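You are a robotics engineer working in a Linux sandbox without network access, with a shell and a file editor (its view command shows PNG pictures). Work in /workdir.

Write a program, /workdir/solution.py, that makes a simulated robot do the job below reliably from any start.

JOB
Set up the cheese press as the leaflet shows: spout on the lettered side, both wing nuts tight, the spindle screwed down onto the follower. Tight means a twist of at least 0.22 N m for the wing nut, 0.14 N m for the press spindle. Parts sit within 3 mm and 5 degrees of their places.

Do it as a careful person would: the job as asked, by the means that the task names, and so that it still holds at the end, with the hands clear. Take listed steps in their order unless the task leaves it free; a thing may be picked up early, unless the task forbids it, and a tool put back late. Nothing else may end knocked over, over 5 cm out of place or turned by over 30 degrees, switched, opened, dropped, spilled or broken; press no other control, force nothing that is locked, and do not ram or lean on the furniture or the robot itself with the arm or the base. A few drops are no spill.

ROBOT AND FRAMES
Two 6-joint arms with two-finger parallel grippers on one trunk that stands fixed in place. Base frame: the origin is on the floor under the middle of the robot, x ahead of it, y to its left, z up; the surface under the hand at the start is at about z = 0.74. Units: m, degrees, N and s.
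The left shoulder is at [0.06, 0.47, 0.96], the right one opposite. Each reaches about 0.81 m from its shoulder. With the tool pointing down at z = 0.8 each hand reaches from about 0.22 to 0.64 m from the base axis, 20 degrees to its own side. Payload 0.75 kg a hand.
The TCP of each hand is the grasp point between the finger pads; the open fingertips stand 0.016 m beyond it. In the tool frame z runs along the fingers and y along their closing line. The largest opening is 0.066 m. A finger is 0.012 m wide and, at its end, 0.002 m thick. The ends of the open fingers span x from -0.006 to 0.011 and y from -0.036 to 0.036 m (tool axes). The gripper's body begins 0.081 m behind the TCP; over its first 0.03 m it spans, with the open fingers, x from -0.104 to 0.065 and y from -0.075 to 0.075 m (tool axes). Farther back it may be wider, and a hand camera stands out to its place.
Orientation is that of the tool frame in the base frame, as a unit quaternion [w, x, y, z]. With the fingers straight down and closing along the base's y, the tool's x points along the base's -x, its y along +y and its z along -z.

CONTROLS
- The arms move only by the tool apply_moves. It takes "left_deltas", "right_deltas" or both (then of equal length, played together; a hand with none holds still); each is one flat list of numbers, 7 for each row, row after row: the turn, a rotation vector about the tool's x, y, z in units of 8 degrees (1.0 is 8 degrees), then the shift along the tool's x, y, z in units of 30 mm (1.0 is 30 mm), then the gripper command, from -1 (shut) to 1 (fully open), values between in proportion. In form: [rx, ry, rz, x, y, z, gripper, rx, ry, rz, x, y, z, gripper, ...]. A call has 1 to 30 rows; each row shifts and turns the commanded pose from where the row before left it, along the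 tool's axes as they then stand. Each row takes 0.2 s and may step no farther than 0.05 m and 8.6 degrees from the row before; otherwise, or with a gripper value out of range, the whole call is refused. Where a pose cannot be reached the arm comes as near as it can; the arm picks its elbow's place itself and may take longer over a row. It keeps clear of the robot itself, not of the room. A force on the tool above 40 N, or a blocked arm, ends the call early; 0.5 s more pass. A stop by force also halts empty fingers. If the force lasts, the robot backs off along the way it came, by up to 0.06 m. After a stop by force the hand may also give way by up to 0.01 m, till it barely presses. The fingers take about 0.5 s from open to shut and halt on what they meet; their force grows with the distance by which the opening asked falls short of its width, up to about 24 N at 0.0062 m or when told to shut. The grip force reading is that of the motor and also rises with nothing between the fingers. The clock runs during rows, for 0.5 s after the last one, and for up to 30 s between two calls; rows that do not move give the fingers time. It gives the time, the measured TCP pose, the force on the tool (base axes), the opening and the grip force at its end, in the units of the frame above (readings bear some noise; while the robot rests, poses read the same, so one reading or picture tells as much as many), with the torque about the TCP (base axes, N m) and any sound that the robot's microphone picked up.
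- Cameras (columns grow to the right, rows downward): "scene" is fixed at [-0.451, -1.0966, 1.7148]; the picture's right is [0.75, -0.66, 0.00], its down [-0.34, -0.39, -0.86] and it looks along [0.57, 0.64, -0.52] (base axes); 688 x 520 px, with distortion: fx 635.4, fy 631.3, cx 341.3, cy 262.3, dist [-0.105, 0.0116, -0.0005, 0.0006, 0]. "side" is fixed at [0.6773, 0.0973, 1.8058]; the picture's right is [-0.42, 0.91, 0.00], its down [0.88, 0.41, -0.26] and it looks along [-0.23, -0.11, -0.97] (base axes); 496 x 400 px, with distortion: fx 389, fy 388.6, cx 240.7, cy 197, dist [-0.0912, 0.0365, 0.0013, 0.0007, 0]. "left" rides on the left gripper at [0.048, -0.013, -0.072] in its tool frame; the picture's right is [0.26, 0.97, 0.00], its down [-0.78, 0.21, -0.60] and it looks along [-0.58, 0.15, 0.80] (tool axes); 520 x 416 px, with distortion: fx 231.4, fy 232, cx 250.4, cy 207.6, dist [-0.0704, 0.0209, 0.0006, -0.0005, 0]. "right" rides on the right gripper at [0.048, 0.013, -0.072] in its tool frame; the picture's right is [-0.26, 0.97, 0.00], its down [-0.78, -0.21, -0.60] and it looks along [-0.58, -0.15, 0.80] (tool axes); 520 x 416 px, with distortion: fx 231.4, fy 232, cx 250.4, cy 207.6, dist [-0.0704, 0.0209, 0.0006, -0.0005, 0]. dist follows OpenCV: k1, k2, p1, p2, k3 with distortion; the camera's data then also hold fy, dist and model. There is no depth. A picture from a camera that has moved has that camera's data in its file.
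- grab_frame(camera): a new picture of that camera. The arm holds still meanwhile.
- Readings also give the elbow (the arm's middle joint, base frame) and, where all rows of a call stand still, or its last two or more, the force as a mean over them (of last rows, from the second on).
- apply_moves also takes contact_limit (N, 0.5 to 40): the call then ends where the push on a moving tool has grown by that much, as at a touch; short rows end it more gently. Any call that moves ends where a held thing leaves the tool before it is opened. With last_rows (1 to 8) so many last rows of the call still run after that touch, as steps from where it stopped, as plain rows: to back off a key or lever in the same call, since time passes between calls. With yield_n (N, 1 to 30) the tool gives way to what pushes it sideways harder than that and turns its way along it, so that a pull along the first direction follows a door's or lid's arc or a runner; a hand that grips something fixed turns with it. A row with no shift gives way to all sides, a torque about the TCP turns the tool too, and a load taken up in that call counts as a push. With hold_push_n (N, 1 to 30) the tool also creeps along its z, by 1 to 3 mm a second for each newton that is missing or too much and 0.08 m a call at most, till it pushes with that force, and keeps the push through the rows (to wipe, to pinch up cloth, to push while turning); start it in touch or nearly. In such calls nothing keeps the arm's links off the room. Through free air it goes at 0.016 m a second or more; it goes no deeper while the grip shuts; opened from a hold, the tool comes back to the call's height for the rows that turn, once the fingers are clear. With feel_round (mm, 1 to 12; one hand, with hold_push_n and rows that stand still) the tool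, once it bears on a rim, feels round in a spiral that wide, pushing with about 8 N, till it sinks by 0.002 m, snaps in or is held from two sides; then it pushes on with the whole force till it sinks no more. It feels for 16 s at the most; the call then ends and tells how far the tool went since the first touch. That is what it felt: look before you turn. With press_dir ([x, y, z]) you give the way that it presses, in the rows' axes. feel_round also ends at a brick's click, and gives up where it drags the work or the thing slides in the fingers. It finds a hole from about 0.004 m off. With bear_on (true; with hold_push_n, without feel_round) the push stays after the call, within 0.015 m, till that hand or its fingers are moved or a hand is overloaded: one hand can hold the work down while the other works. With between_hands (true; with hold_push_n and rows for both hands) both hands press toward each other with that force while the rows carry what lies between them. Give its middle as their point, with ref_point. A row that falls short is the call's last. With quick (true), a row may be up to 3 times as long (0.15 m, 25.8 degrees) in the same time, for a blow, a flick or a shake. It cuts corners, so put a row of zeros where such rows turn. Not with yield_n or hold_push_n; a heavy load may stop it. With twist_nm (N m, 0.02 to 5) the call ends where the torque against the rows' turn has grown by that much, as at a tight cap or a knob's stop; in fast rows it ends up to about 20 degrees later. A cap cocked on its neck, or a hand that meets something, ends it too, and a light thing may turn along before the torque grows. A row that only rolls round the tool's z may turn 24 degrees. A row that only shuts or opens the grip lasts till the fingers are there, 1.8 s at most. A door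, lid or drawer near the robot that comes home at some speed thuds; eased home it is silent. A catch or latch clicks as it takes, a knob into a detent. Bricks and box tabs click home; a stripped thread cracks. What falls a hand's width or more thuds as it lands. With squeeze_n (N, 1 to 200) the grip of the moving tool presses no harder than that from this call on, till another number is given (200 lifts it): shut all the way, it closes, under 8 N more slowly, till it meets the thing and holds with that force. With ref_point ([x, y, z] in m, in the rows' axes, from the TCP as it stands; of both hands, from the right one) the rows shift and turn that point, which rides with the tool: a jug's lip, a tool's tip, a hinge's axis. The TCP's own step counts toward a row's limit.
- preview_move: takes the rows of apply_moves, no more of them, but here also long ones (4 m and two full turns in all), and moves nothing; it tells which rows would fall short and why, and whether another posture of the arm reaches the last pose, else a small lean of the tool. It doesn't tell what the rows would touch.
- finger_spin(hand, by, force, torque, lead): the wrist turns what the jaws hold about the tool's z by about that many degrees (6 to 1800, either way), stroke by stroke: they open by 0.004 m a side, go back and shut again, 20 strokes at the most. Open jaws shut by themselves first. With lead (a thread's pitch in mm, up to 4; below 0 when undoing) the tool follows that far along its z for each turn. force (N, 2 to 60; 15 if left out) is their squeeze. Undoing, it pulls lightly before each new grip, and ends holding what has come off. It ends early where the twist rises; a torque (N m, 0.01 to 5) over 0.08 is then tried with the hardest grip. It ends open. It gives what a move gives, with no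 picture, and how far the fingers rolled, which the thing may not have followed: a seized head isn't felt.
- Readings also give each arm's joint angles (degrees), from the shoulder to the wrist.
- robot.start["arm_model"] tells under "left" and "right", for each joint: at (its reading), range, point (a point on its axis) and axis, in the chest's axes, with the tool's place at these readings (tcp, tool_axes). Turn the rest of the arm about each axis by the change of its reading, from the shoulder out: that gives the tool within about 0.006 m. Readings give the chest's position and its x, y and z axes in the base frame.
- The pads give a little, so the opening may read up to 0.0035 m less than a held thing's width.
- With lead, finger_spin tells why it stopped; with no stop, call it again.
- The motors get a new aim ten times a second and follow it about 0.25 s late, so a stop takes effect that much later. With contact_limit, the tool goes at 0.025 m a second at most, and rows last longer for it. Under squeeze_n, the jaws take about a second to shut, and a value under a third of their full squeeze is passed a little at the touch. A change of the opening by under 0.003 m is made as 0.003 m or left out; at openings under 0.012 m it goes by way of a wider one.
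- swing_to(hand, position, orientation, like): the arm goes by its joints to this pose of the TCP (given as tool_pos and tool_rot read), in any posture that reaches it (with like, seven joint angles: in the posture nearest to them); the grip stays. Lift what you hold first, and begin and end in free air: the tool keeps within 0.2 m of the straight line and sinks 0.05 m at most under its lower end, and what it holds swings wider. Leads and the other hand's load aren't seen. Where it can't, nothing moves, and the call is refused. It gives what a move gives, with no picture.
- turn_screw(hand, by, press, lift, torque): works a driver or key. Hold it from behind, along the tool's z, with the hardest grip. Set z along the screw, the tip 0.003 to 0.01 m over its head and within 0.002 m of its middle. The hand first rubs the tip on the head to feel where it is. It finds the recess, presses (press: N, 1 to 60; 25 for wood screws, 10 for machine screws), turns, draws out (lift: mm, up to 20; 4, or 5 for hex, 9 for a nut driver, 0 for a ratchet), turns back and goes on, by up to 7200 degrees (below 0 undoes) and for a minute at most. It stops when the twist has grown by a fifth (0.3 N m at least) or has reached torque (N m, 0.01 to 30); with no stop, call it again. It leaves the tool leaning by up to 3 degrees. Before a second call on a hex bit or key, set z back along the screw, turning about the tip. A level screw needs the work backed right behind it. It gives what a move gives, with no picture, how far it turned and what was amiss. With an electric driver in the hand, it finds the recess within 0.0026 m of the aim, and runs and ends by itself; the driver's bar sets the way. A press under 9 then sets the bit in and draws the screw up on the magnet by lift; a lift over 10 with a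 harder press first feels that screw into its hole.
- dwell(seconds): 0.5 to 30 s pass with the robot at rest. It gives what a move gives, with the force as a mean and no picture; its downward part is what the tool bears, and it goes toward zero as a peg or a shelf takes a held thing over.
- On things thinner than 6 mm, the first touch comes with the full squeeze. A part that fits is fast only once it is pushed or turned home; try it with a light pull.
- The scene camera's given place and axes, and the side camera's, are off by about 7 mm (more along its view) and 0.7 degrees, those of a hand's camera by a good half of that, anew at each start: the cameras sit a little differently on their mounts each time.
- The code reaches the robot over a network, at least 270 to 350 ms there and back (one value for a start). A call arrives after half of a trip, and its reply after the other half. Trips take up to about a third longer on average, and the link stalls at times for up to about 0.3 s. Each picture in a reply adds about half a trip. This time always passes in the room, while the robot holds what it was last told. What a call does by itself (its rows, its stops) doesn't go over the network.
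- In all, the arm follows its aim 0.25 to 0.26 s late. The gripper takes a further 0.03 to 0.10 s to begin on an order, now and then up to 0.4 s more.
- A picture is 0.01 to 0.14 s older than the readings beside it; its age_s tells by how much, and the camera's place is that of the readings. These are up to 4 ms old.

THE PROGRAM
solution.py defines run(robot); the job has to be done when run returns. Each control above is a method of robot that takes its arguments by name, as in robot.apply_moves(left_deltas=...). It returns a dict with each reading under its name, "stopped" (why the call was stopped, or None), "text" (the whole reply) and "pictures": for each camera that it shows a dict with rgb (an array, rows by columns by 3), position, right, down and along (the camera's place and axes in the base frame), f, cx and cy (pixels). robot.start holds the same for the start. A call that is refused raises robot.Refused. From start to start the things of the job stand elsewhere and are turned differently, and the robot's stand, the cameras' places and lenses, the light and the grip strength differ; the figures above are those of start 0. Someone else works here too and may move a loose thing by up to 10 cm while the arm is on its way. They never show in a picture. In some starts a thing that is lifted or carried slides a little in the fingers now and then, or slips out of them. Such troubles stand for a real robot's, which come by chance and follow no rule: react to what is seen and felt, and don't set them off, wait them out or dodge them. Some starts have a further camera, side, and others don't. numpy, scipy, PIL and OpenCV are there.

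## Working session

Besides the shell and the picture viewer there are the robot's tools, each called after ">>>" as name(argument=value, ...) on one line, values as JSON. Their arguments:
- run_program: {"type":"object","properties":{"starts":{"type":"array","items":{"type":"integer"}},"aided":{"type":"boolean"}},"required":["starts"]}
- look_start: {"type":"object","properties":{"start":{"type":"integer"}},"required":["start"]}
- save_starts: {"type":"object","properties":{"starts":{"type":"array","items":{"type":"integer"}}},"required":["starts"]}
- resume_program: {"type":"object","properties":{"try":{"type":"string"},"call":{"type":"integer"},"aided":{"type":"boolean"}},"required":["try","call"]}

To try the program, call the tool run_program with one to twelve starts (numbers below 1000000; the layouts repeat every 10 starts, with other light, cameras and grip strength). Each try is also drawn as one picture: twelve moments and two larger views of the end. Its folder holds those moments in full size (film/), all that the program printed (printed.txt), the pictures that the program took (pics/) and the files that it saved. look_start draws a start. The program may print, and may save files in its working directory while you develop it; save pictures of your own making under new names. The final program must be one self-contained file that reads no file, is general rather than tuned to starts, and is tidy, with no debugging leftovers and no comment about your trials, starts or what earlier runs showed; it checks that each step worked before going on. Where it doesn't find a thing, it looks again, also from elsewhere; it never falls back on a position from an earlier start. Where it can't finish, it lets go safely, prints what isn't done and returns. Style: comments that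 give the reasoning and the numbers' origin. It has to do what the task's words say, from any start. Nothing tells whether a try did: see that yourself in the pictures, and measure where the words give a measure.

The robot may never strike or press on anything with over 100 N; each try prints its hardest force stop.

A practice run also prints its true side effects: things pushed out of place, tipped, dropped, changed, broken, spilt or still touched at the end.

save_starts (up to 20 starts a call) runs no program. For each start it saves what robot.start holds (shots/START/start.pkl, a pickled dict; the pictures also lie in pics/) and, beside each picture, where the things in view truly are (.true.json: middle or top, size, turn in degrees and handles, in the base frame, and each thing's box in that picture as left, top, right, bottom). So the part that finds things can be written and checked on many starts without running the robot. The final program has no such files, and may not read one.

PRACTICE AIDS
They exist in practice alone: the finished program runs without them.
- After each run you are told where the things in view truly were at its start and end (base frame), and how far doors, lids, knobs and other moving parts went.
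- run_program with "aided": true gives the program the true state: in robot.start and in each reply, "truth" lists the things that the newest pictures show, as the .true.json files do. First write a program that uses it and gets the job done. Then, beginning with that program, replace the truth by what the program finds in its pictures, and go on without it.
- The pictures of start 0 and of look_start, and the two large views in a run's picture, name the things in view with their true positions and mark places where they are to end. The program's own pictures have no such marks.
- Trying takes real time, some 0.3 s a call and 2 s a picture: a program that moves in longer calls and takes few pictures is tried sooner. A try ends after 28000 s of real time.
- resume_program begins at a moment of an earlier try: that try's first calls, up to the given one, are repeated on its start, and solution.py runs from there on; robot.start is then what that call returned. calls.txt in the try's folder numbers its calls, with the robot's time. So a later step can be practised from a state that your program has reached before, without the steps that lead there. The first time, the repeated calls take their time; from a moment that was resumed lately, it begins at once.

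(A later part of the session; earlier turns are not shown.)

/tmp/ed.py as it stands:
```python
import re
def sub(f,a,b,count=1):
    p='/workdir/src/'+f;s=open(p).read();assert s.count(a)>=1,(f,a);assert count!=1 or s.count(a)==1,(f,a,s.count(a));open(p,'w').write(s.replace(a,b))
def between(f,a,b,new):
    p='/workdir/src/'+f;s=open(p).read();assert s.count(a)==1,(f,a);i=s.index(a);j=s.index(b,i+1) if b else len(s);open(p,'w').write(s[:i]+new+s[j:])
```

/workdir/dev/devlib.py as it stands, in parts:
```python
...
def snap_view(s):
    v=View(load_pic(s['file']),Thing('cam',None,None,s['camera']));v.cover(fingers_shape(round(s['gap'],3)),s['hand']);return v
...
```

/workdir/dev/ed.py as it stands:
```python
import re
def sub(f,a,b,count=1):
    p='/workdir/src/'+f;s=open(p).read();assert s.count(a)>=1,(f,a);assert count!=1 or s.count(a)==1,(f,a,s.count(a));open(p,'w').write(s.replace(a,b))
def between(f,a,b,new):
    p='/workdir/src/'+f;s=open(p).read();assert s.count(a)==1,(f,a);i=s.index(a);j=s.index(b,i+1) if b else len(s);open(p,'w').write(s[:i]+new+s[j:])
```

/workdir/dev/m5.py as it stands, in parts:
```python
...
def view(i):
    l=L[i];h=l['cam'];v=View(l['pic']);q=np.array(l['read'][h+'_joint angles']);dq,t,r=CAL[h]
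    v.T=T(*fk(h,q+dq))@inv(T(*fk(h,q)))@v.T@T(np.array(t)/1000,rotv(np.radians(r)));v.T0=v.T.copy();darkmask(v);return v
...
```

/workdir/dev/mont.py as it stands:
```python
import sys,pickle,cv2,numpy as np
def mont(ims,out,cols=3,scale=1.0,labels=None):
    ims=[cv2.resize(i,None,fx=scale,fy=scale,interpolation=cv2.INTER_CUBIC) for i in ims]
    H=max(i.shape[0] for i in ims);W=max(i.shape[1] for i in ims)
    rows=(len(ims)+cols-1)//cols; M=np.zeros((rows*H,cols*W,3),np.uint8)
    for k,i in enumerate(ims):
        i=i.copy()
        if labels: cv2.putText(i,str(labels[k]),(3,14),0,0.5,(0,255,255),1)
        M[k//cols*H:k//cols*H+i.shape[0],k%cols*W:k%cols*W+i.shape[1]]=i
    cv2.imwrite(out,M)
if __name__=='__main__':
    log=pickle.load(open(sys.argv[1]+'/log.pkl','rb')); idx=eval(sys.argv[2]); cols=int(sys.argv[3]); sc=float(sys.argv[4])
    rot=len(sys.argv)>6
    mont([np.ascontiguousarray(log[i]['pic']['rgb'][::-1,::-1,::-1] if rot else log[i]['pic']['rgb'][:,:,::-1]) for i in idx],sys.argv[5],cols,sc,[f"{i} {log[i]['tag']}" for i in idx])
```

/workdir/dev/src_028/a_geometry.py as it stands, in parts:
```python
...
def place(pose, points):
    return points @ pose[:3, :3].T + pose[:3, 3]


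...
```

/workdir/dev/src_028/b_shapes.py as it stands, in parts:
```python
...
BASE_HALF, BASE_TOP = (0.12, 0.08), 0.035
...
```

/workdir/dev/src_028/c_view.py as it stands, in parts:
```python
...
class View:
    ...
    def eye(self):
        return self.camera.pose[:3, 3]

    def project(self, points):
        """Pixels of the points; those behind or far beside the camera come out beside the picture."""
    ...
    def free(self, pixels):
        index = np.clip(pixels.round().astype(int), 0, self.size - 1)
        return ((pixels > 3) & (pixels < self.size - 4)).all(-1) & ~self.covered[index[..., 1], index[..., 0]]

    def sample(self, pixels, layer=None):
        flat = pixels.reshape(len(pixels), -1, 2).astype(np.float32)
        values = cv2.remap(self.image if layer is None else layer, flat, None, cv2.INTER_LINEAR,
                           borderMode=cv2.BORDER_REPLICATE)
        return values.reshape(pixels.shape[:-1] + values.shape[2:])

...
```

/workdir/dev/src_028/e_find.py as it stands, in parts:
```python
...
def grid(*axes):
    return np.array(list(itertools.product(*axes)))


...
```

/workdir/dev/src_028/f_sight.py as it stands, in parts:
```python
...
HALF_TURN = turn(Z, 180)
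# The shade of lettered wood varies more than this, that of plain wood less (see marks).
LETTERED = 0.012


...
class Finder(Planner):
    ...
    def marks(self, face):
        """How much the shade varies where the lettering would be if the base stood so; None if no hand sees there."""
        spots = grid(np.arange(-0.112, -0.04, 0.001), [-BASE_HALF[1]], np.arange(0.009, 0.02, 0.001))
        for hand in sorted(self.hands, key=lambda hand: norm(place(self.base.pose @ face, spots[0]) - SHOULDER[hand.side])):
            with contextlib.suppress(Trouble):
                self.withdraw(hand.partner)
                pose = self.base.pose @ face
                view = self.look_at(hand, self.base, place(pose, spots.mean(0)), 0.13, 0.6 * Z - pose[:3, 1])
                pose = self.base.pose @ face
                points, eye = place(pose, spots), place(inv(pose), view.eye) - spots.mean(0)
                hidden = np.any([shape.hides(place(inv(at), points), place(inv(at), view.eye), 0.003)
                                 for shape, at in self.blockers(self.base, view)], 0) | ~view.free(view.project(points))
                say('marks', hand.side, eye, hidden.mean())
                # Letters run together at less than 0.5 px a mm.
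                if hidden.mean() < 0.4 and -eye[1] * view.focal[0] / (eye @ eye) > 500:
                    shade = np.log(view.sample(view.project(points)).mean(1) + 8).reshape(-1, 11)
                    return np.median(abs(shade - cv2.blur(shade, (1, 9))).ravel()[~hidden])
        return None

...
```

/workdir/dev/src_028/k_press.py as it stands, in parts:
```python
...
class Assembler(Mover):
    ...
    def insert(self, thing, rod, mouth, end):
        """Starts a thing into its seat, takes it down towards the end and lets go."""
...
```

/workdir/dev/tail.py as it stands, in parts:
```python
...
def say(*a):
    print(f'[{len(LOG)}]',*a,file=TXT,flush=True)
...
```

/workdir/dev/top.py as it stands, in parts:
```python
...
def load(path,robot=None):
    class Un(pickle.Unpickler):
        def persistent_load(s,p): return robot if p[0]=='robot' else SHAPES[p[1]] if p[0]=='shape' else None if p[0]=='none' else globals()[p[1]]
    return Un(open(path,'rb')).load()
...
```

```bash
cd /workdir; cat src/d_hand.py src/g_skills.py src/h_drag.py
```

```text
# ------------------------------------------------------------------- hands

# What the joint errors do not explain: it changes over about 25 degrees of joint travel.
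HAND_SLACK = spread([0.7, 0.7, 0.9], [0.25, 0.25, 0.15])
MOUNT_SLACK = spread(3, 0.4)
FULL_GAP = 0.066
# A command never runs farther ahead of a joint than this (degrees); the motors are at their limit by then.
MOST_TRAIL = 2.5
# Degrees that each joint gives for each N m, from the readings while the hand pushes on something fixed.
GIVE = np.array([0.75, 0.2, 0.24, 0.74, 1.5, 5.5])


def camera_pose(picture):
    pose = shift(picture['position'])
    pose[:3, :3] = Rotation.from_matrix(np.array([picture[axis] for axis in ('right', 'down', 'along')]).T).as_matrix()
    return pose


class Hand(Thing):
    """One arm with its gripper and camera. Poses are true ones; angles are as the motors read them."""

    def __init__(self, robot, belief, side):
        super().__init__(side, GRIPPER, belief.put(Linkage(side), Linkage.SPREAD))
        self.robot, self.belief, self.side = robot, belief, side
        belief.put(self, HAND_SLACK)
        self.parent.set(self.read_angles(robot.start))
        self.take(robot.start)
        mount = inv(self.read_pose(robot.start)) @ camera_pose(robot.start['pictures'][side])
        self.camera = belief.put(Thing(side + ' camera', None, self, mount), MOUNT_SLACK)
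        self.command, self.opening = self.angles - self.friction(self.angles)[0], self.gap
        self.held = self.grasp = self.partner = None

    @property
    def angles(self):
        return self.parent.angles

    def read_pose(self, reply):
        pose = shift(reply[self.side + '_tool_pos'])
        pose[:3, :3] = Rotation.from_quat(np.roll(reply[self.side + '_tool_rot'], -1)).as_matrix()
        return pose

    def read_angles(self, reply):
        """The angles from the tool's pose, which is read more finely than the joints are."""
        coarse = np.delete(reply[self.side + '_joint angles'], 2) * JOINT_SIGN[self.side]
        fine = joint_angles(self.side, self.read_pose(reply))
        return fine if fine is not None and abs(fine - coarse).max() < 3 else coarse

    def take(self, reply):
        self.moved_to(self.read_angles(reply))
        self.gap = reply[self.side + '_finger_gap']
        self.force = np.array(reply[self.side + '_wrist_force'])
        self.torque = -self.read_pose(reply)[:3, 2] @ reply[self.side + '_ft_torque']

    def moved_to(self, angles):
        travel = abs(angles - self.angles).max()
        keep = np.exp(-travel / 25 - 0.04 * min(travel, 1))
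        self.local = nudged(np.eye(4), keep * twist_between(np.eye(4), self.local))
        self.belief.fade(self, keep, np.sqrt(1 - keep ** 2) * HAND_SLACK)
        self.parent.set(angles)

    def picture(self):
        """The camera's given place is off by a millimetre or two in the room's axes, so it goes by the arm's readings."""
        view = View(self.robot.grab_frame(camera=self.side)['pictures'][self.side], self.camera)
        view.hand, view.angles = self, self.angles
        if self.gap > 0.055 and not self.held:
            self.sight_fingers(view)
        view.cover(fingers_shape(round(self.gap, 3)), self.pose)
        return view

    def sight_fingers(self, view):
        """The open fingers tell where on the gripper the camera sits."""
        covariance = self.belief.relative(self, self.camera)[1]
        if covariance[:3, :3].trace() > 0.0005 ** 2:
            fit = view.fit(finger_edges(self.gap), self.pose, covariance)
            if fit.quality > 0.6:
                self.belief.learn(self, self.camera, fit)

    def aim(self, pose):
        """The motor angles that bring the tool truly to the pose, or None."""
        angles = joint_angles(self.side, pose @ inv(self.local))
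        if angles is None or (angles < JOINT_LOW).any() or (angles > JOINT_HIGH).any():
            return None
        return angles - self.parent.basis(angles) @ self.parent.errors

    def friction(self, angles):
        """A joint rests within a band round its command: the band's middle and half width, in degrees."""
        torques = gravity_torques(self.side, angles)
        return (np.array([0, 0.45, 0.45, 0, 0, 0]) + np.array([0, 0.07, 0, 2, 0.5, 0]) * torques,
                np.array([0.12, 0.35, 0.42, 0.27, 0.27, 0.22]) + np.array([0, 0.055, 0, 0, 0, 0]) * abs(torques))

    def send(self, commands, **options):
        """Commands these motor angles one after the other. Returns why the robot stopped early, or None."""
        rows, last = [], chain(self.side, self.command)[2]
        for command in commands:
            pose = chain(self.side, command)[2]
            step = twist_between(np.eye(4), inv(last) @ pose).round(9)
            rows.append([*np.degrees(step[3:]) / 8, *step[:3] / 0.03, 2 * self.opening / FULL_GAP - 1])
            last = pose
        for first in range(0, len(rows), 30):
            deltas = np.clip(rows[first:first + 30], -9, [9] * 6 + [1]).ravel().tolist()
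            try:
                reply = self.robot.apply_moves(**{self.side + '_deltas': deltas}, **options)
            except self.robot.Refused as refusal:
                raise Trouble(f'a move was refused: {refusal}') from refusal
            self.take(reply)
            self.partner.take(reply)
            stopped = reply['stopped']
            self.command = self.angles - self.friction(self.angles)[0] if stopped else commands[first:first + 30][-1]
            if self.held and self.gap < self.grasp.width / 2:
                self.held.lost = True
                raise Trouble(f'the {self.held.name} slipped out of the fingers')
            if stopped:
                return stopped
        return None

    def follow(self, path, touching=False, load=0):
        """Moves through these motor angles, leading each joint by its friction and by a downward push of so many N.

        In free air the command ends in the middle of the friction band, where the joints do not creep."""
        middle, half = self.friction(self.angles)
        start = last = self.angles
        trail, commands = np.clip(start - self.command - middle, -MOST_TRAIL, MOST_TRAIL), []
        for angles in path:
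            middle, half = self.friction(angles)
            way = np.sign(angles - last)
            due = np.clip(abs(angles - last) / 0.06 - 0.3, 0, 1) * (-way * trail < half)
            trail = trail + due * (-way * half - trail)
            commands.append(angles - middle - trail - GIVE * self.levers() * load)
            last = angles
        commands += [commands[-1]] * 2 + [last - middle] * (not touching)
        stopped = self.send(subdivided([self.command] + commands, self.side))
        if not stopped and not touching:
            # Only changes of the command matter, so loads and model errors are dropped from the reckoning here.
            trail = np.where(abs(self.angles - start) > 2, 0, self.angles - self.command - middle)
            self.command = self.angles - middle - np.clip(trail, -half, half)
        return stopped

    def line(self, goal, step=0.012):
        """Motor angles along the straight way to the pose."""
        start = self.pose
        twist = twist_between(start, goal)
        count = int(max(norm(twist[:3]) / step, np.degrees(norm(twist[3:])) / 4)) + 1
        path = [self.aim(nudged(start, twist * k / count)) for k in range(1, count + 1)]
        if path[-1] is None:
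            raise Trouble(f'the {self.side} hand does not reach {goal[:3, 3].round(3)}')
        return [angles for angles in path if angles is not None]

    def move(self, goal, step=0.012, touching=False):
        return self.follow(self.line(goal, step), touching)

    def lift(self, height):
        """Goes straight up by so much, or as far as the arm reaches."""
        aims = [self.aim(raised(self.pose, level)) for level in np.linspace(0, height, int(height / 0.012) + 2)[1:]]
        if path := [angles for angles in aims if angles is not None]:
            self.follow(path)

    def settle(self, goal, within, tries=6):
        """Corrects until the tool is so near its goal; the joints stick and slip by about 1 mm."""
        for _ in range(tries):
            error = twist_between(self.pose, goal)
            if norm(error[:3]) < within and np.degrees(norm(error[3:])) < max(0.8, 500 * within) or self.move(goal):
                return

    def sinking(self):
        """The degrees by which the joints turn while the tool sinks by 2 mm."""
        return self.line(raised(self.pose, -0.002))[-1] - self.line(self.pose)[-1]

    def ways(self):
        """The ways (1 or -1) in which the joints are to arrive from above; those that hardly turn follow gravity."""
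        return np.where(self.sinking() > -0.1, 1, -1)

    def dab(self, goal, ways, rise):
        """Rises to so far over the pose and comes down to it, with the joints arriving in these ways.

        Each joint is first drawn back by more than its friction band. Where the tool lands then repeats to about
        0.5 mm, so a miss can be allowed for."""
        path = np.array([self.line(raised(goal, height), 1)[-1] for height in np.linspace(rise, 0, round(rise / 0.002) + 1)])
        path = path[-1] + ways * np.minimum(ways * (path - path[-1]), 0)
        middle, half = self.friction(path[-1])
        top, down = path[0] - middle - ways * (1.45 * half + 0.2), path - middle + ways * half
        self.send(subdivided([self.command, top, top, *np.linspace(top, down[0], 4)[:-1], *down, down[-1]], self.side))

    def levers(self):
        """The torque on each joint for each N that pushes the tool up."""
        axes, pivots, tool = chain(self.side, self.angles)
        return np.cross(axes, tool[:3, 3] - pivots)[:, 2]

    def loaded(self, angles, force):
        """The command with which the arm sinks to these angles against that force, without wandering sideways."""
        middle, half = self.friction(angles)
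        return angles - middle + np.clip(self.sinking() / 0.06, -1, 1) * half - GIVE * self.levers() * force

    def press(self, goal, most, slack=0.0):
        """Goes on straight down to the pose, pushing with up to about so many N; returns the height that is left.

        Within the slack of the goal, a stall is taken for the end."""
        stiffness = 1 / np.radians(GIVE @ self.levers() ** 2)
        lead = self.command - self.loaded(self.angles, 0)
        force, drift = 0, np.zeros(3)
        for _ in range(80):
            height = self.pose[2, 3] - goal[2, 3]
            # A step that is not followed adds 6 N at the most.
            step = min(min(most, 6) / stiffness, height + slack + 0.001)
            aim = raised(goal, height - step)
            command = self.loaded(self.line(shift(-drift) @ aim)[-1], force) + lead
            stopped = self.send(np.linspace(self.command, command, 4)[1:])
            left = self.pose[2, 3] - goal[2, 3]
            stalled, needed = height - left < 0.2 * step, max(0, force + 0.7 * stiffness * (step - height + left))
            drift = np.clip(drift + 0.5 * (self.pose - aim)[:3, 3], -0.006, 0.006) * [1, 1, 0]
            say('  press', ((self.pose - goal)[:3, 3] * 1000).round(1), round(force, 1), self.force, self.gap)
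            # The force reading holds up to 6 N of the joints' friction, and at 40 N the robot backs off.
            if needed < force or needed < most and self.force[2] < min(most + 6, 28):
                force = needed
            elif stalled:
                break
            if stopped or left < (slack if stalled else 0.0005 - slack):
                break
        return left

    def work_down(self, goal, most, slack=0.0):
        """Presses a bore down its rod; returns the height that is left.

        A bore that runs along one side catches on the step where the thread ends, and a harder push only pins it there.
        So it is then swept to and fro across the middle, each time another way and, for a tight fit, under more load."""
        left = self.press(goal, most, slack)
        for attempt in range(8):
            if left < max(slack, 0.003):
                break
            self.relax()
            level = raised(goal, self.pose[2, 3] - goal[2, 3])
            sway = np.r_[place(turn(Z, 75 * attempt), 0.003 * X), 0, 0, np.radians((attempt + 1) % 3 - 1)]
            poses = [nudged(raised(level, 0.0005 - 0.003 * part), sway * np.sin(3 * np.pi * part)) for part in np.linspace(0, 1, 16)]
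            self.follow([self.line(pose)[-1] for pose in [*poses, raised(level, -0.004)]], True, attempt * most / 12)
            say('SWEEP', attempt, err(level, self.pose), self.force)
            left = self.press(goal, most, slack)
        return left

    def relax(self):
        """Takes back what the command has run ahead of the arm."""
        self.send(subdivided([self.command, self.angles - self.friction(self.angles)[0]], self.side))

    def grip(self, opening):
        self.opening = min(opening, FULL_GAP)
        self.send([self.command])

    def roll(self, end, step, **options):
        """Rolls the wrist to that angle in rows of up to so many degrees."""
        count = int(abs(end - self.command[5]) / step - 1e-6) + 1
        return self.send(np.linspace(self.command, [*self.command[:5], end], count + 1)[1:], **options)


def subdivided(path, side):
    """The path after its first point, with points put in so that no row exceeds 35 mm or 7.5 degrees."""
    result = []
    for start, end in zip(path, path[1:]):
        twist = twist_between(chain(side, start)[2], chain(side, end)[2])
        count = int(max(norm(twist[:3]) / 0.035, np.degrees(norm(twist[3:])) / 7.5, abs(end - start).max() / 12)) + 1
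        result += list(np.linspace(start, end, count + 1)[1:])
    return result


# ------------------------------------------------------------------ skills

# A tool pose in the thing's frame, the gap that holding it reads as, the gap to come and go with, and a price.
# If the tool is canted against the faces that it pinches, their normal is given too.
Grasp = namedtuple('Grasp', 'local width opening price normal', defaults=[None])
HOVER = 0.04


def lies(thing):
    return angle_between(thing.pose[:3, 2], Z) > 30


def by_pose(function):
    """Remembers the results for poses, which come up many times where a thing is round."""
    results = {}

    def remembered(pose, *rest):
        key = (pose.round(4) + 0.0).tobytes(), *rest
        if key not in results:
            results[key] = function(pose, *rest)
        return results[key]
    return remembered


class Worker(Finder):
    """Takes hold of things and sets them down."""

    def choose(self, hand, thing, targets, rise=HOVER, direct=False):
        """The grasp and the target pose with which arm and fingers have most room at both ends, or None.

        The other hand gets out of the way first."""
        self.withdraw(hand.partner)
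        others = self.obstacles(hand, ignore=[thing])
        # A thing that is reckoned to reach into the table would leave no room for the fingertips.
        thing.local = raised(thing.local, max(0, TABLE - place(thing.pose, thing.shape.skin)[:, 2].min()))

        @by_pose
        def effort(tool, height):
            return (strain(hand.side, tool) + strain(hand.side, raised(tool, height))) / 2

        @by_pose
        def crowding(tool, width, opening, height):
            room = np.inf
            for level, gap in ((0, opening), (0, width), (height / 2, opening), (height, opening)):
                if room > 0.0005 and (angles := hand.aim(raised(tool, level))) is not None:
                    room = min(room, self.room_at(hand, angles, others, gap) + 0.05 * level)
            return 2 * np.exp(-room / 0.004) if 0.0005 < room < np.inf else np.inf

        def crowdings(grasp, start, end):
            first = crowding(start, grasp.width, grasp.opening, HOVER)
            return first if first == np.inf else first + crowding(end, grasp.width, grasp.opening, rise)

        options = []
        for grasp in grasps_of(thing, direct):
            start = thing.pose @ grasp.local
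            if effort(start, HOVER) < np.inf:
                for target in targets:
                    end = target @ grasp.local
                    cost = grasp.price + effort(start, HOVER) + effort(end, rise) + angle_between(target[:3, 2], Z) / 25
                    options.append((cost, functools.partial(crowdings, grasp, start, end), (grasp, target)))
        return cheapest(options)

    def reach(self, hand, thing, grasp):
        """Brings the open fingers round the thing, measuring it on the way."""
        self.travel(hand, raised(thing.pose @ grasp.local, HOVER))
        if not shows(self.look(hand, thing), thing):
            thing.lost = True
            raise Trouble(f'the {thing.name} is not where it was')
        hand.grip(grasp.opening)
        hand.settle(raised(thing.pose @ grasp.local, HOVER / 2), 0.002)
        self.look(hand, thing)
        hand.settle(thing.pose @ grasp.local, 0.0015, tries=3)

    def take(self, hand, thing, grasp):
        """Picks the thing up, and sees how it sits in the fingers."""
        self.reach(hand, thing, grasp)
        hand.grip(0)
        if not max(grasp.width - 0.004, 0.001) < hand.gap < grasp.width + 0.003:
            thing.lost = True
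            raise Trouble(f'the fingers closed to {hand.gap * 1000:.1f} mm on the {thing.name}')
        # The pads centre the thing and square it up; only along their faces may it lie off.
        local = inv(grasp.local)
        local[[0, 2], 3] = (inv(hand.pose) @ thing.pose)[[0, 2], 3]
        if grasp.normal is not None:
            normal = local[:3, :3] @ grasp.normal
            local = turn(np.cross(normal, Y) * np.sign(normal[1]), np.degrees(1)) @ local
        thing.picked_at = thing.pose
        self.attach(thing, hand, spread([1.5, 0.5, 1.5], [1.5, 3, 2]), hand.pose @ local)
        hand.held, hand.grasp = thing, grasp._replace(width=hand.gap)
        hand.lift(HOVER)
        self.look(hand, thing)

    def release(self, hand, parent=None, rise=HOVER):
        thing, hand.held = hand.held, None
        thing.lost = False
        hand.relax()
        self.attach(thing, parent, spread(1.5, [1, 1, 1.5]))
        hand.grip(hand.grasp.opening)
        hand.lift(rise)
        hand.grip(FULL_GAP)


# ------------------------------------------------------- bringing the base near

# Pulled by one rod, the base trails like a cart whose axle lies this far behind that rod (measured).
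TRAIL = 0.209
# How far from its shoulder an upright tool gets over the nuts with ease, and at all. The filled mold is the
# heaviest part; 12 cm beyond the third distance the shoulder cannot lift it.
UPRIGHT_REACH, UPRIGHT_LIMIT, LADEN_REACH = 0.53, 0.552, 0.55


def ground_points(things):
    """Points along the things' outlines on the table, a centimetre apart, and a few inside."""
    points = []
    for thing in things:
        skin = place(thing.pose, thing.shape.skin)[:, :2]
        corners = skin[np.resize(hull := ConvexHull(skin).vertices, len(hull) + 1)]
        along = np.r_[0, np.cumsum(norm(np.diff(corners, axis=0), axis=1))]
        outline = np.array([np.interp(np.arange(0, along[-1], 0.01), along, axis) for axis in corners.T]).T
        points += [outline, (outline[::6] + outline.mean(0)) / 2]
    return np.vstack(points)


def base_room(rods, points, platform=True):
    """For pairs of rod places (n, 2, 2), the base's distance from the points and the robot's platform."""
    middle, along = rods.mean(1), (rods[:, 1] - rods[:, 0]) / (2 * ROD_X)
    across = along[:, ::-1] * [-1, 1]
    out = [np.maximum(abs(way @ points.T - (way * middle).sum(1)[:, None]) - half, 0)
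           for way, half in zip((along, across), BASE_HALF)]
    rear = middle[:, 0] - np.maximum(BASE_HALF[0] * abs(along[:, 0]) + BASE_HALF[1] * abs(across[:, 0]),
                                     SPOUT_LENGTH * across[:, 0] + 0.014 * abs(along[:, 0]))
    return np.minimum(np.hypot(*out).min(1), rear - PLATFORM_EDGE if platform else np.inf)


def too_far_from_right(rods):
    """The right hand works on both rods."""
    return np.maximum(norm(rods - SHOULDER['right'][:2], axis=2).max(1) - UPRIGHT_REACH, 0)


def too_far_from_both(rods):
    """The left hand works on the base's middle."""
    return 0.4 * np.maximum(norm(rods.mean(1) - SHOULDER['left'][:2], axis=1) - LADEN_REACH, 0) + too_far_from_right(rods)


def dragged(rods, pulled, steps):
    """The rods' places after each of the steps (n, 2), by which the rod with that index (n) is pulled."""
    every = np.arange(len(rods))
    hitch = rods[every, pulled]
    axle = hitch + (rods[every, 1 - pulled] - hitch) * TRAIL / (2 * ROD_X)
    for step in steps:
        hitch = hitch + step
        back = (axle - hitch) / norm(axle - hitch, axis=1, keepdims=True)
        axle, rods = hitch + TRAIL * back, rods.copy()
        rods[every, pulled], rods[every, 1 - pulled] = hitch, hitch + 2 * ROD_X * back
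        yield rods


def can_pull(rods, pulled, laden):
    """For each shoulder, whether a leaning tool gets at the rod; it cannot lean over the mold."""
    hitch = rods[np.arange(len(rods)), pulled]
    arms = hitch - np.array([shoulder[None, :2] for shoulder in SHOULDER.values()])
    reach = norm(arms, axis=2)
    behind = (arms * (hitch - rods.mean(1))).sum(2) / (reach * ROD_X)
    return (reach > 0.25) & (reach < 0.69) & ((behind < 0.6) | (not laden))


def plan_drags(start, points, too_far, laden, possible):
    """A beam search for a few straight pulls: a list of (rod index, the places that both rods pass).

    The costly test whether a hand can make the pull is put to the first one only."""
    def misfit(rods):
        return too_far(rods) + 0.5 * np.maximum(0.03 - base_room(rods, points), 0) + (base_room(rods, points) < 0.008)

    moves = np.array([(k, length * np.cos(a), length * np.sin(a)) for k in (0, 1)
                      for a in np.arange(24) * np.pi / 12 for length in (0.02, 0.04, 0.07, 0.1, 0.14, 0.19, 0.25)])
    grid = np.mgrid[0.27:0.52:0.012, -0.22:0.15:0.02, 0:2 * np.pi:np.pi / 12].reshape(3, -1).T
    goals = grid[:, None, :2] + np.c_[np.cos(grid[:, 2]), np.sin(grid[:, 2])][:, None] * [[-ROD_X], [ROD_X]]
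    misfits = misfit(goals)
    goals = cKDTree(goals[misfits < misfits.min() + 0.004].reshape(-1, 4))
    beam, plans, found = start[None], [[]], [(misfit(start[None])[0], [])]
    for count in range(1, 7):
        # Each further pull has to gain 6 mm.
        if min(score for score, _ in found) < misfits.min() + 0.006 * count:
            break
        parent, move = np.repeat(np.arange(len(beam)), len(moves)), np.tile(moves, (len(beam), 1))
        pulled = move[:, 0].astype(int)
        # Pushing would jack-knife.
        keep = ((beam[parent, pulled] - beam[parent, 1 - pulled]) * move[:, 1:]).sum(1) > -0.7 * ROD_X * norm(move[:, 1:], axis=1)
        parent, move, pulled = parent[keep], move[keep], pulled[keep]
        ways = np.array(list(dragged(beam[parent], pulled, [move[:, 1:] / 10] * 10)))
        needed = np.clip(base_room(beam, points)[parent] - 0.0005, 0.002, 0.018)
        free = np.flatnonzero(np.all([base_room(rods, points) > needed for rods in ways[1::2]], 0)
                              & (can_pull(beam[parent], pulled, laden) & can_pull(ways[-1], pulled, laden)).any(0))
        order = free[np.argsort(goals.query(ways[-1, free].reshape(-1, 4))[0])]
        order = order[np.sort(np.unique((ways[-1, order] / 0.025).round(), axis=0, return_index=True)[1])][:120]
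        if not len(order):
            break
        beam, plans = ways[-1, order], [plans[parent[k]] + [(pulled[k], ways[:, k])] for k in order]
        found += zip(misfit(beam) + 0.006 * count, plans)
    tested = set()
    for _, plan in sorted(found, key=lambda scored: scored[0]):
        if not plan or plan[0][1].tobytes() not in tested and possible(*plan[0]):
            return plan
        tested.add(plan[0][1].tobytes())
```

```bash
cd /workdir/dev; sed -i "s#p='/workdir/src/'+f;#p='/workdir/src/'+f.removesuffix('.py')+'.py';#" ed.py; cat > l3.py <<'E'
from devlib import *
D=pickle.load(open('letters.pkl','rb'));R=[]
for d in D:
    v=snap_view(d['s']);out=[]
    spots=grid(np.arange(-.108,-.024,.001),[-.08],np.linspace(.011,.029,19));uv=v.project(place(d['P'],spots));hid=~v.free(uv)
    sh=np.log(v.sample(uv).mean(1)+8).reshape(-1,19)[~hid.reshape(-1,19).any(1)]
    prof=np.median(sh-sh.mean(1,keepdims=True),0)
    a=max(min(prof[k:k+2].mean(),prof[k+13:k+15].mean())-prof[k+4:k+11].mean() for k in range(5))
    b=max(min(prof[k],prof[k+12])-prof[k+3:k+10].mean() for k in range(7))
    R.append((d['lettered'],round(float(a),3),round(float(b),3)))
print(sorted(R))
E
python3 l3.py; python3 rel2.py 028 | grep -E "028|filled|near |tubes|spindle" | cut -c1-100
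```

```text
[(np.False_, -0.052, -0.047), (np.False_, -0.02, -0.012), (np.False_, -0.016, -0.013), (np.False_, -0.009, -0.005), (np.False_, -0.007, -0.005), (np.False_, 0.003, 0.004), (np.False_, 0.004, 0.008), (np.False_, 0.005, 0.011), (np.False_, 0.018, 0.015), (np.True_, 0.046, 0.05), (np.True_, 0.056, 0.062), (np.True_, 0.058, 0.065), (np.True_, 0.062, 0.069), (np.True_, 0.066, 0.072), (np.True_, 0.066, 0.072), (np.True_, 0.067, 0.074), (np.True_, 0.068, 0.074), (np.True_, 0.071, 0.08), (np.True_, 0.071, 0.081), (np.True_, 0.073, 0.078), (np.True_, 0.075, 0.075), (np.True_, 0.079, 0.083), (np.True_, 0.08, 0.085), (np.True_, 0.081, 0.084), (np.True_, 0.082, 0.086), (np.True_, 0.082, 0.088), (np.True_, 0.083, 0.086), (np.True_, 0.083, 0.088), (np.True_, 0.085, 0.09), (np.True_, 0.087, 0.093), (np.True_, 0.09, 0.092), (np.True_, 0.092, 0.096), (np.True_, 0.094, 0.101), (np.True_, 0.095, 0.1), (np.True_, 0.097, 0.104), (np.True_, 0.097, 0.104)]
028_start70
  filled   [-0.5 -1.2] 0 [ 0.5 -0.9] [ 2.6 -1.1] base [359. -49. -31.]
  near     [-0.5 -1.2] 0 [ 0.5 -0.9] [ 2.6 -1.1] base [359. -49. -31.]
  tubes    [-0.5 -1.2] 0 [ 1.4 -0.3] [ 2.7 -0.7] base [359. -49. -31.]
  spindle  [-0.5 -1.2] 0 [ 1.9 -1.2] [ 3.3 -1.5] base [359. -49. -31.]
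028_start71
  filled   [-0.1  0.5] 1 [-0.9  0.2] [-1.5 -0.2] base [352. -39. 145.]
  near     [-0.1  0.5] 1 [-0.9  0.2] [-1.5 -0.2] base [352. -39. 145.]
  tubes    [-0.1  0.5] 1 [-2.   1.1] [-2.8  0.5] base [352. -39. 145.]
  spindle  [-0.1  0.5] 0 [-2.   1.1] [-3.4  1.3] base [351. -40. 145.]
028_start72
  filled   [-0.4 -0.6] 0 [-2.8  0.1] [-3.3  0.2] base [367. -45. 138.]
  near     [-0.4 -0.6] 0 [-2.8  0.1] [-3.3  0.2] base [367. -45. 138.]
  tubes    [-0.8 -0.6] -1 [-2.8  0.2] [-3.5  1. ] base [367. -45. 139.]
  spindle  [-0.4 -0.6] 0 [-2.8  0.1] [-3.5  0.9] base [367. -45. 138.]
028_start74
  filled   [ 0.1 -0.2] 1 [-0.6  0.4] [-1.8  0.6] base [352. -58. 152.]
  near     [ 0.1 -0.2] 1 [-0.6  0.4] [-1.8  0.6] base [352. -58. 152.]
  tubes    [0.6 0.3] 1 [-0.5  0.9] [-2.3  2.2] base [353. -58. 153.]
  spindle  [-1.3  0.2] 1 [-1.8  1.3] [-3.6  2.6] base [352. -57. 152.]
028_start75
  filled   [-1.6 -0.7] -1 [0. 0.] [-1. -0.] base [ 290. -103.   89.]
  near     [-1.6 -0.7] -1 [0. 0.] [-1. -0.] base [ 290. -103.   89.]
  tubes    [-1.6 -0.7] -1 [-1. -0.] [-2. -0.] base [ 290. -103.   89.]
  spindle  [-1.6 -0.7] -1 [0. 0.] [-2. -0.] base [ 290. -103.   89.]
028_start76
  filled   [-1.7 -1.1] 0 [-0.9 -0.5] [ 0.  -0.7] base [345. -12. -28.]
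  near     [-2.7  0. ] -1 [-3.   0.4] [-4.1  1.7] base [319. -57.  -4.]
  tubes    [-2.9  0.1] -1 [-3.   0.8] [-4.1  1.8] base [320. -58.  -3.]
  spindle  [-2.9  0.1] -1 [-3.  -0.2] [-4.1  1.8] base [320. -58.  -3.]
028_start77
  filled   [ 0.5 42.7] 179 [0. 0.] [0.6 0.9] base [347. -23. -36.]
  near     [ 0.5 42.7] 179 [0. 0.] [0.6 0.9] base [347. -23. -36.]
  tubes    [ 0.2 42.7] -180 [0. 0.] [0.8 0.6] base [347. -22. -37.]
  spindle  [ 0.2 42.7] -180 [-0.6  0.8] [0.2 1.4] base [347. -22. -37.]
028_start78
  filled   [-0.9  0.2] 0 [-1.  -0.1] [-1.7 -0.1] base [326. -68. 177.]
  near     [-0.9  0.2] 0 [-1.  -0.1] [-1.7 -0.1] base [326. -68. 177.]
  tubes    [-0.9  0.2] 0 [-1.  -0.1] [-2.   0.9] base [326. -68. 177.]
028_start79
  filled   [-3. 43.] -178 [-2.9  0.9] [-1.9  1.2] base [344. -31. -32.]
  near     [-3. 43.] -178 [-2.9  0.9] [-1.9  1.2] base [344. -31. -32.]
  tubes    [-3. 43.] -178 [-1.9  1.2] [-1.9  1.2] base [344. -31. -32.]
028_start80
  filled   [-0.2 41. ] -180 [-0.5 -1.1] [-0.2  0.3] base [355. -39. -31.]
  near     [-0.2 41. ] -180 [-0.5 -1.1] [-0.2  0.3] base [355. -39. -31.]
  tubes    [-0.2 41. ] -180 [-0.7 -0.8] [0. 0.] base [355. -39. -31.]
  spindle  [-0.7 41.9] -180 [-0.9 -0.5] [0. 0.] base [355. -40. -31.]
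```

```bash
cd /workdir/dev; cat > /tmp/p.py <<'E'
import sys;sys.path.insert(0,'/workdir/dev')
from ed import *
sub('f_sight',"""# The shade of lettered wood varies more than this, that of plain wood less (see marks).
LETTERED = 0.012
""","""# The letters make their line 5 to 10 % darker than the wood both over and under it; shadows make less than 2 %.
LETTERED = 0.032
""")
sub('f_sight','''        """How much the shade varies where the lettering would be if the base stood so; None if no hand sees there."""
        spots = grid(np.arange(-0.112, -0.04, 0.001), [-BASE_HALF[1]], np.arange(0.009, 0.02, 0.001))
''','''        """How dark the line is where the lettering would be if the base stood so; None if no hand sees there."""
        spots = grid(np.arange(-0.108, -0.024, 0.001), [-BASE_HALF[1]], np.linspace(0.011, 0.029, 19))
''')
between('f_sight',"                say('marks'","        return None\n",'''                seen = ~hidden.reshape(-1, 19).any(1)
                say('marks', hand.side, eye, seen.mean())
                # Letters run together at less than 0.5 px a mm.
                if seen.mean() > 0.5 and -eye[1] * view.focal[0] / (eye @ eye) > 500:
                    shade = np.log(view.sample(view.project(points)).mean(1) + 8).reshape(-1, 19)[seen]
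                    rows = np.median(shade - shade.mean(1, keepdims=True), 0)
                    # The letters are 7 mm high, and their line may be 3 mm from where it is thought to be.
                    return max(min(rows[k], rows[k + 12]) - rows[k + 3:k + 10].mean() for k in range(7))
''')
E
python3 /tmp/p.py; cd ..; for s in 70 71 72 74 76 79; do echo == $s; grep -a -E "seated (tray|mold|fol)" runs/028_start$s/dev.txt | cut -c1-75 | tail -5; done; sed -n '/def tray/,/^def mold/p;/^def base/,/^def /p' src/b_shapes.py | head -70
```

```text
== 70
[267] seated mold [ 1.3 -0.3  1.3] [ -0.2  -0.  150. ] TRUE [0.359, -0.05] 
[267] seated tray [-0.3 -0.6  0.2] [-0.2 -0.1 -0.1] TRUE [0.347, -0.068] z3
[267] seated mold [ 1.3 -0.3  1.3] [ -0.2  -0.  150. ] TRUE [0.359, -0.05] 
[306] seated follower [ 2.7 -1.7  0.3] [-1.2  0.5 75.7] TRUE [0.361, -0.052
[306] seated mold [ 1.  -0.9  0.9] [ -0.    0.1 150. ] TRUE [0.359, -0.05] 
== 71
[202] seated mold [-0.1 -0.1 -0.3] [  0.    0.1 149.9] TRUE [0.352, -0.039]
[202] seated tray [ 0.1  0.3 -0. ] [0.2 0.  0.4] TRUE [0.364, -0.022] z35-5
[202] seated mold [-0.1 -0.1 -0.3] [  0.    0.1 149.9] TRUE [0.352, -0.039]
[243] seated follower [-3.3  0.8 -0.1] [  0.8   1.2 -90.1] TRUE [0.354, -0.
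[243] seated mold [-1.1  0.7  0.4] [  0.   -0.  149.8] TRUE [0.353, -0.04] 
== 72
[360] seated follower [-2.5  2.1  0.7] [  1.6  -0.9 106.2] TRUE [0.37, -0.0
[360] seated mold [-2.6 -0.   0.6] [ -0.   -0.1 -75. ] TRUE [0.369, -0.047]
[360] seated mold [-2.6 -0.   0.6] [ -0.   -0.1 -75. ] TRUE [0.369, -0.047]
[400] seated follower [-1.9  4.   0.8] [  1.5  -0.9 105.8] TRUE [0.369, -0.
[400] seated mold [-2.7 -0.   0.6] [ -0.  -0. -75.] TRUE [0.369, -0.047] z3
== 74
[253] seated mold [-0.2  0.2  0.7] [ -0.3   0.  -89.9] TRUE [0.352, -0.059]
[253] seated tray [-0.3 -0.2  0.1] [0.3 0.  0.6] TRUE [0.362, -0.039] z35-5
[253] seated mold [-0.2  0.2  0.7] [ -0.3   0.  -89.9] TRUE [0.352, -0.059]
[293] seated follower [-2.1  3.1 -0.1] [  1.3   0.7 -59.5] TRUE [0.354, -0.
[293] seated mold [-1.3  0.9  0.5] [ -0.3  -0.1 -89.8] TRUE [0.353, -0.059]
== 76
[262] seated mold [-0.1  0.1  0.3] [ -0.4  -0.4 149.6] TRUE [0.344, -0.012]
[262] seated tray [-1.2 -0.1 -0.3] [-0.4  0.  -0.3] TRUE [0.333, -0.031] z3
[262] seated mold [-0.1  0.1  0.3] [ -0.4  -0.4 149.6] TRUE [0.344, -0.012]
[301] seated follower [ 1.5  0.2 -0.2] [ -1.3   1.7 119.8] TRUE [0.345, -0.
[301] seated mold [-1.  -0.5  0.4] [  0.2   0.2 149.6] TRUE [0.344, -0.012]
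== 79
[380] seated follower [-0.1  0.7 -0.1] [  -0.6    0.8 -150.2] TRUE [0.343, 
[380] seated mold [ 2.2 -0.2  0.3] [-0.1 -0.3 45.4] TRUE [0.342, -0.03] z39
[380] seated mold [ 2.2 -0.2  0.3] [-0.1 -0.3 45.4] TRUE [0.342, -0.03] z39
[425] seated follower [ 0.4 -1.   0.2] [  -0.9    0.8 -150.1] TRUE [0.343, 
[425] seated mold [ 2.5 -0.6  0.4] [-0.1 -0.2 45.4] TRUE [0.342, -0.029] z3
def base_shape():
    """It stands on hidden feet. The lettering, and so the spout, is on the side of -y. Rods and pegs taper."""
    shape = Shape(0.006).box(both(BASE_HALF[0]), both(BASE_HALF[1]), (0.005, BASE_TOP))
    shape.rounding = 0.0025
    for sign in SIGNS:
        shape.ring((BASE_TOP, 0.2015), ROD_RADIUS, x=sign * ROD_X, rims=(True, False))
        shape.ring((0.2015, ROD_TOP), 0.003, x=sign * ROD_X, seen=False)
        for other in SIGNS:
            shape.ring((BASE_TOP, 0.043), 0.0038, x=sign * 0.0475, y=other * 0.0475, rims=(True, False))
            shape.ring((0.043, 0.047), 0.002, x=sign * 0.0475, y=other * 0.0475, seen=False)
    return shape


def tip_shape():
def tray_shape():
    """A round dish with four nubs that centre the mold; its wall is open towards the spout, along -y."""
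    shape = Shape(0.004).ring((0.002, 0.0198), 0.062, 0.0588, rims=(False, True)).circle(0.0018, 0.062)
    for sign in SIGNS:
        shape.box((sign * 0.0112, sign * 0.0137), (-SPOUT_LENGTH, -0.06), (0.0018, 0.02))
        for other in SIGNS:
            shape.ring((0.003, 0.0095), 0.0028, x=sign * 0.037, y=other * 0.037, rims=(False, False))
    shape.without(lambda x, y, z: (abs(x) < 0.016) & (y < 0) & (y > -0.0621))
    return shape.ring((0, 0.003), 0.061, seen=False).box(both(0.0137), (-SPOUT_LENGTH, -0.06), (0.0018, 0.003), seen=False)


def mold_shape():
```

```bash
cd /workdir; python3 - <<'E'
import pickle,glob,re,numpy as np
# true world offsets (mm) of stack parts vs base at every grab between mold and tubes checkpoints
for s in (70,72,74):
    f=f'runs/028_start{s}/log.pkl';L=pickle.load(open(f,'rb'));txt=open(f.replace('log.pkl','dev.txt'),errors='ignore').read()
    cp={m[1]:int(m[2]) for m in re.finditer(r'CHECKPOINT (\w+) call (\d+)',txt)};print(s,cp);last=None
    for i,(n,k,r) in enumerate(L):
        T={t['name'].split()[-1]:t for t in r.get('truth') or []}
        if i>cp['tray'] and n=='grab_frame' and all(x in T for x in('base','tray','mold')):
            row=tuple(tuple(int(round(1000*v)) for v in T[x]['centre'][:2]) if x in T else None for x in ('base','tray','mold','follower'))
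            if row!=last and row[3] and abs(row[2][0]-row[0][0])<6 and abs(row[2][1]-row[0][1])<6: print('  ',i,row[0],np.subtract(row[1],row[0]),np.subtract(row[2],row[0]),np.subtract(row[3],row[0]),round(T['follower']['centre'][2],3));last=row
E
```

```text
70 {'found': 30, 'survey': 38, 'nearleft': 168, 'tray': 209, 'mold': 267, 'filled': 306, 'near': 306, 'tube1': 378, 'tubes': 467, 'bar': 530, 'washer1': 574, 'washers': 620, 'nut1': 769, 'nuts': 937, 'spindle': 1075}
   228 (359, -49) [-10 -19] [-5  4] [246 424] 0.762
   232 (359, -49) [-10 -19] [3 3] [246 424] 0.762
   235 (359, -49) [-10 -19] [ 1 -1] [246 424] 0.762
   238 (359, -49) [-10 -19] [-3  1] [246 424] 0.762
   241 (359, -49) [-10 -19] [ 1 -2] [246 424] 0.762
   244 (359, -49) [-10 -19] [-1  0] [246 424] 0.762
   247 (359, -49) [-10 -19] [ 1 -2] [246 424] 0.762
   250 (359, -49) [-12 -19] [ 0 -1] [246 424] 0.762
   251 (359, -49) [-12 -19] [ 1 -1] [246 424] 0.762
   253 (359, -49) [-12 -19] [-2  0] [246 424] 0.762
   256 (359, -49) [-12 -19] [-2 -1] [246 424] 0.762
   259 (359, -49) [-12 -19] [ 0 -1] [246 424] 0.762
   277 (359, -49) [-12 -19] [ 0 -1] [247 424] 0.805
   280 (359, -49) [-12 -19] [ 0 -1] [-2 -2] 0.908
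   283 (359, -49) [-12 -19] [ 0 -1] [-1 -3] 0.91
   285 (359, -49) [-12 -19] [ 0 -1] [ 2 -1] 0.899
   288 (359, -49) [-12 -19] [ 0 -1] [ 4 -1] 0.888
   291 (359, -49) [-12 -19] [ 0 -1] [ 0 -2] 0.887
   295 (359, -49) [-12 -19] [ 0 -1] [ 1 -1] 0.87
   304 (359, -49) [-12 -19] [ 0 -1] [ 2 -3] 0.859
   440 (359, -49) [-12 -19] [ 1 -1] [ 2 -2] 0.859
   809 (359, -49) [-12 -19] [ 1 -1] [ 2 -3] 0.859
   870 (359, -49) [-12 -19] [ 1 -1] [ 2 -2] 0.859
   972 (359, -49) [-12 -19] [ 1 -2] [ 2 -3] 0.859
   1037 (359, -49) [-12 -19] [ 1 -1] [ 2 -3] 0.859
   1044 (359, -49) [-12 -19] [ 1 -2] [ 2 -3] 0.859
72 {'found': 30, 'survey': 38, 'nearleft': 183, 'tray': 232, 'mold': 277, 'filled': 400, 'near': 400, 'tube1': 471, 'tubes': 557, 'bar': 598, 'washer1': 634, 'washers': 681, 'nut1': 820, 'nuts': 1002, 'spindle': 1236}
   250 (367, -45) [15 16] [1 2] [304 355] 0.762
   252 (367, -45) [15 16] [1 3] [304 355] 0.762
   254 (367, -45) [15 16] [-1  2] [304 355] 0.762
   257 (367, -45) [15 16] [0 3] [304 355] 0.762
   260 (367, -45) [15 16] [-1  0] [304 355] 0.762
   263 (367, -45) [15 16] [1 0] [304 355] 0.762
   266 (367, -45) [15 16] [-1  0] [304 355] 0.762
   269 (367, -45) [15 16] [0 0] [304 355] 0.762
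   270 (367, -45) [15 16] [ 0 -1] [304 355] 0.762
   288 (367, -45) [15 16] [ 0 -1] [305 356] 0.799
   290 (367, -45) [15 16] [ 0 -1] [ 0 -3] 0.907
   294 (367, -45) [15 16] [ 0 -1] [-1  2] 0.894
   297 (367, -45) [15 16] [ 0 -1] [ 5 -1] 0.889
   298 (367, -45) [15 16] [ 0 -1] [5 0] 0.889
   300 (367, -45) [15 16] [ 0 -1] [0 0] 0.884
   303 (367, -45) [15 16] [ 0 -1] [ 0 -1] 0.887
   307 (367, -45) [15 16] [ 0 -1] [-1  1] 0.871
   316 (367, -45) [15 16] [ 2 -2] [ 2 -2] 0.859
   330 (367, -45) [15 16] [ 2 -2] [ 1 -3] 0.903
   332 (367, -45) [15 16] [ 2 -2] [ 1 -2] 0.906
   336 (367, -45) [15 16] [ 2 -2] [ 2 -3] 0.898
   339 (367, -45) [15 16] [ 2 -2] [ 4 -1] 0.888
   342 (367, -45) [15 16] [ 2 -2] [ 1 -1] 0.883
   345 (367, -45) [15 16] [ 1 -2] [ 1 -2] 0.886
   349 (367, -45) [15 16] [ 1 -2] [ 1 -1] 0.873
   358 (367, -45) [15 16] [ 2 -2] [ 3 -2] 0.859
   373 (367, -45) [15 16] [ 2 -2] [ 2 -2] 0.905
   378 (367, -45) [15 16] [ 2 -2] [ 3 -1] 0.886
   381 (367, -45) [15 16] [ 2 -2] [ 1 -1] 0.884
   384 (367, -45) [15 16] [ 2 -2] [ 2 -2] 0.885
   389 (367, -45) [15 16] [ 2 -2] [ 3 -1] 0.874
   398 (367, -45) [15 16] [ 2 -2] [ 2 -3] 0.859
   1130 (366, -45) [16 16] [ 3 -2] [ 3 -3] 0.859
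   1156 (367, -45) [15 16] [ 2 -2] [ 2 -3] 0.859
   1174 (366, -45) [16 16] [ 3 -2] [ 3 -3] 0.859
   1198 (367, -45) [15 16] [ 2 -2] [ 2 -3] 0.859
   1210 (366, -45) [16 16] [ 3 -2] [ 3 -3] 0.859
   1219 (367, -45) [15 16] [ 2 -2] [ 2 -3] 0.859
74 {'found': 30, 'survey': 36, 'nearleft': 146, 'tray': 218, 'mold': 253, 'filled': 293, 'near': 293, 'tube1': 377, 'tubes': 457, 'bar': 518, 'washer1': 559, 'washers': 600, 'nut1': 762, 'nuts': 954, 'spindle': 1111}
   232 (352, -58) [10 21] [0 3] [324 459] 0.762
   234 (352, -58) [10 21] [1 2] [324 459] 0.762
   236 (352, -58) [10 21] [1 0] [324 459] 0.762
   237 (352, -58) [10 21] [ 1 -1] [324 459] 0.762
   239 (352, -58) [10 21] [2 0] [324 459] 0.762
   240 (352, -58) [10 21] [2 1] [324 459] 0.762
   242 (352, -58) [10 21] [0 0] [324 459] 0.762
   245 (352, -58) [10 20] [-1 -1] [324 459] 0.762
   251 (352, -58) [10 19] [ 0 -1] [324 459] 0.762
   265 (352, -58) [10 19] [ 0 -1] [324 458] 0.804
   267 (352, -58) [10 19] [ 0 -1] [-4  1] 0.903
   270 (352, -58) [10 19] [ 0 -1] [-3  1] 0.904
   272 (352, -58) [10 19] [ 0 -1] [ 2 -2] 0.898
   275 (352, -58) [10 19] [ 0 -1] [3 0] 0.888
   278 (352, -58) [10 19] [ 0 -1] [ 0 -1] 0.887
   279 (352, -58) [10 19] [ 0 -1] [0 0] 0.887
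   282 (352, -58) [10 19] [-1  0] [0 2] 0.871
   291 (352, -58) [10 19] [ 1 -1] [ 2 -3] 0.859
   375 (353, -58) [10 19] [ 0 -1] [ 1 -3] 0.859
   426 (353, -58) [ 9 19] [ 0 -1] [ 1 -3] 0.859
   516 (353, -58) [10 19] [ 0 -1] [ 1 -3] 0.859
   633 (353, -58) [ 9 19] [ 0 -1] [ 1 -3] 0.859
   642 (352, -58) [10 19] [ 1 -1] [ 2 -3] 0.859
   654 (353, -58) [ 9 19] [ 0 -1] [ 1 -3] 0.859
   661 (352, -58) [10 19] [ 1 -1] [ 2 -3] 0.859
   847 (352, -58) [10 19] [ 1 -1] [ 2 -2] 0.859
   865 (352, -57) [10 18] [ 1 -2] [ 2 -3] 0.859
   1026 (352, -57) [11 18] [ 1 -2] [ 2 -4] 0.859
```

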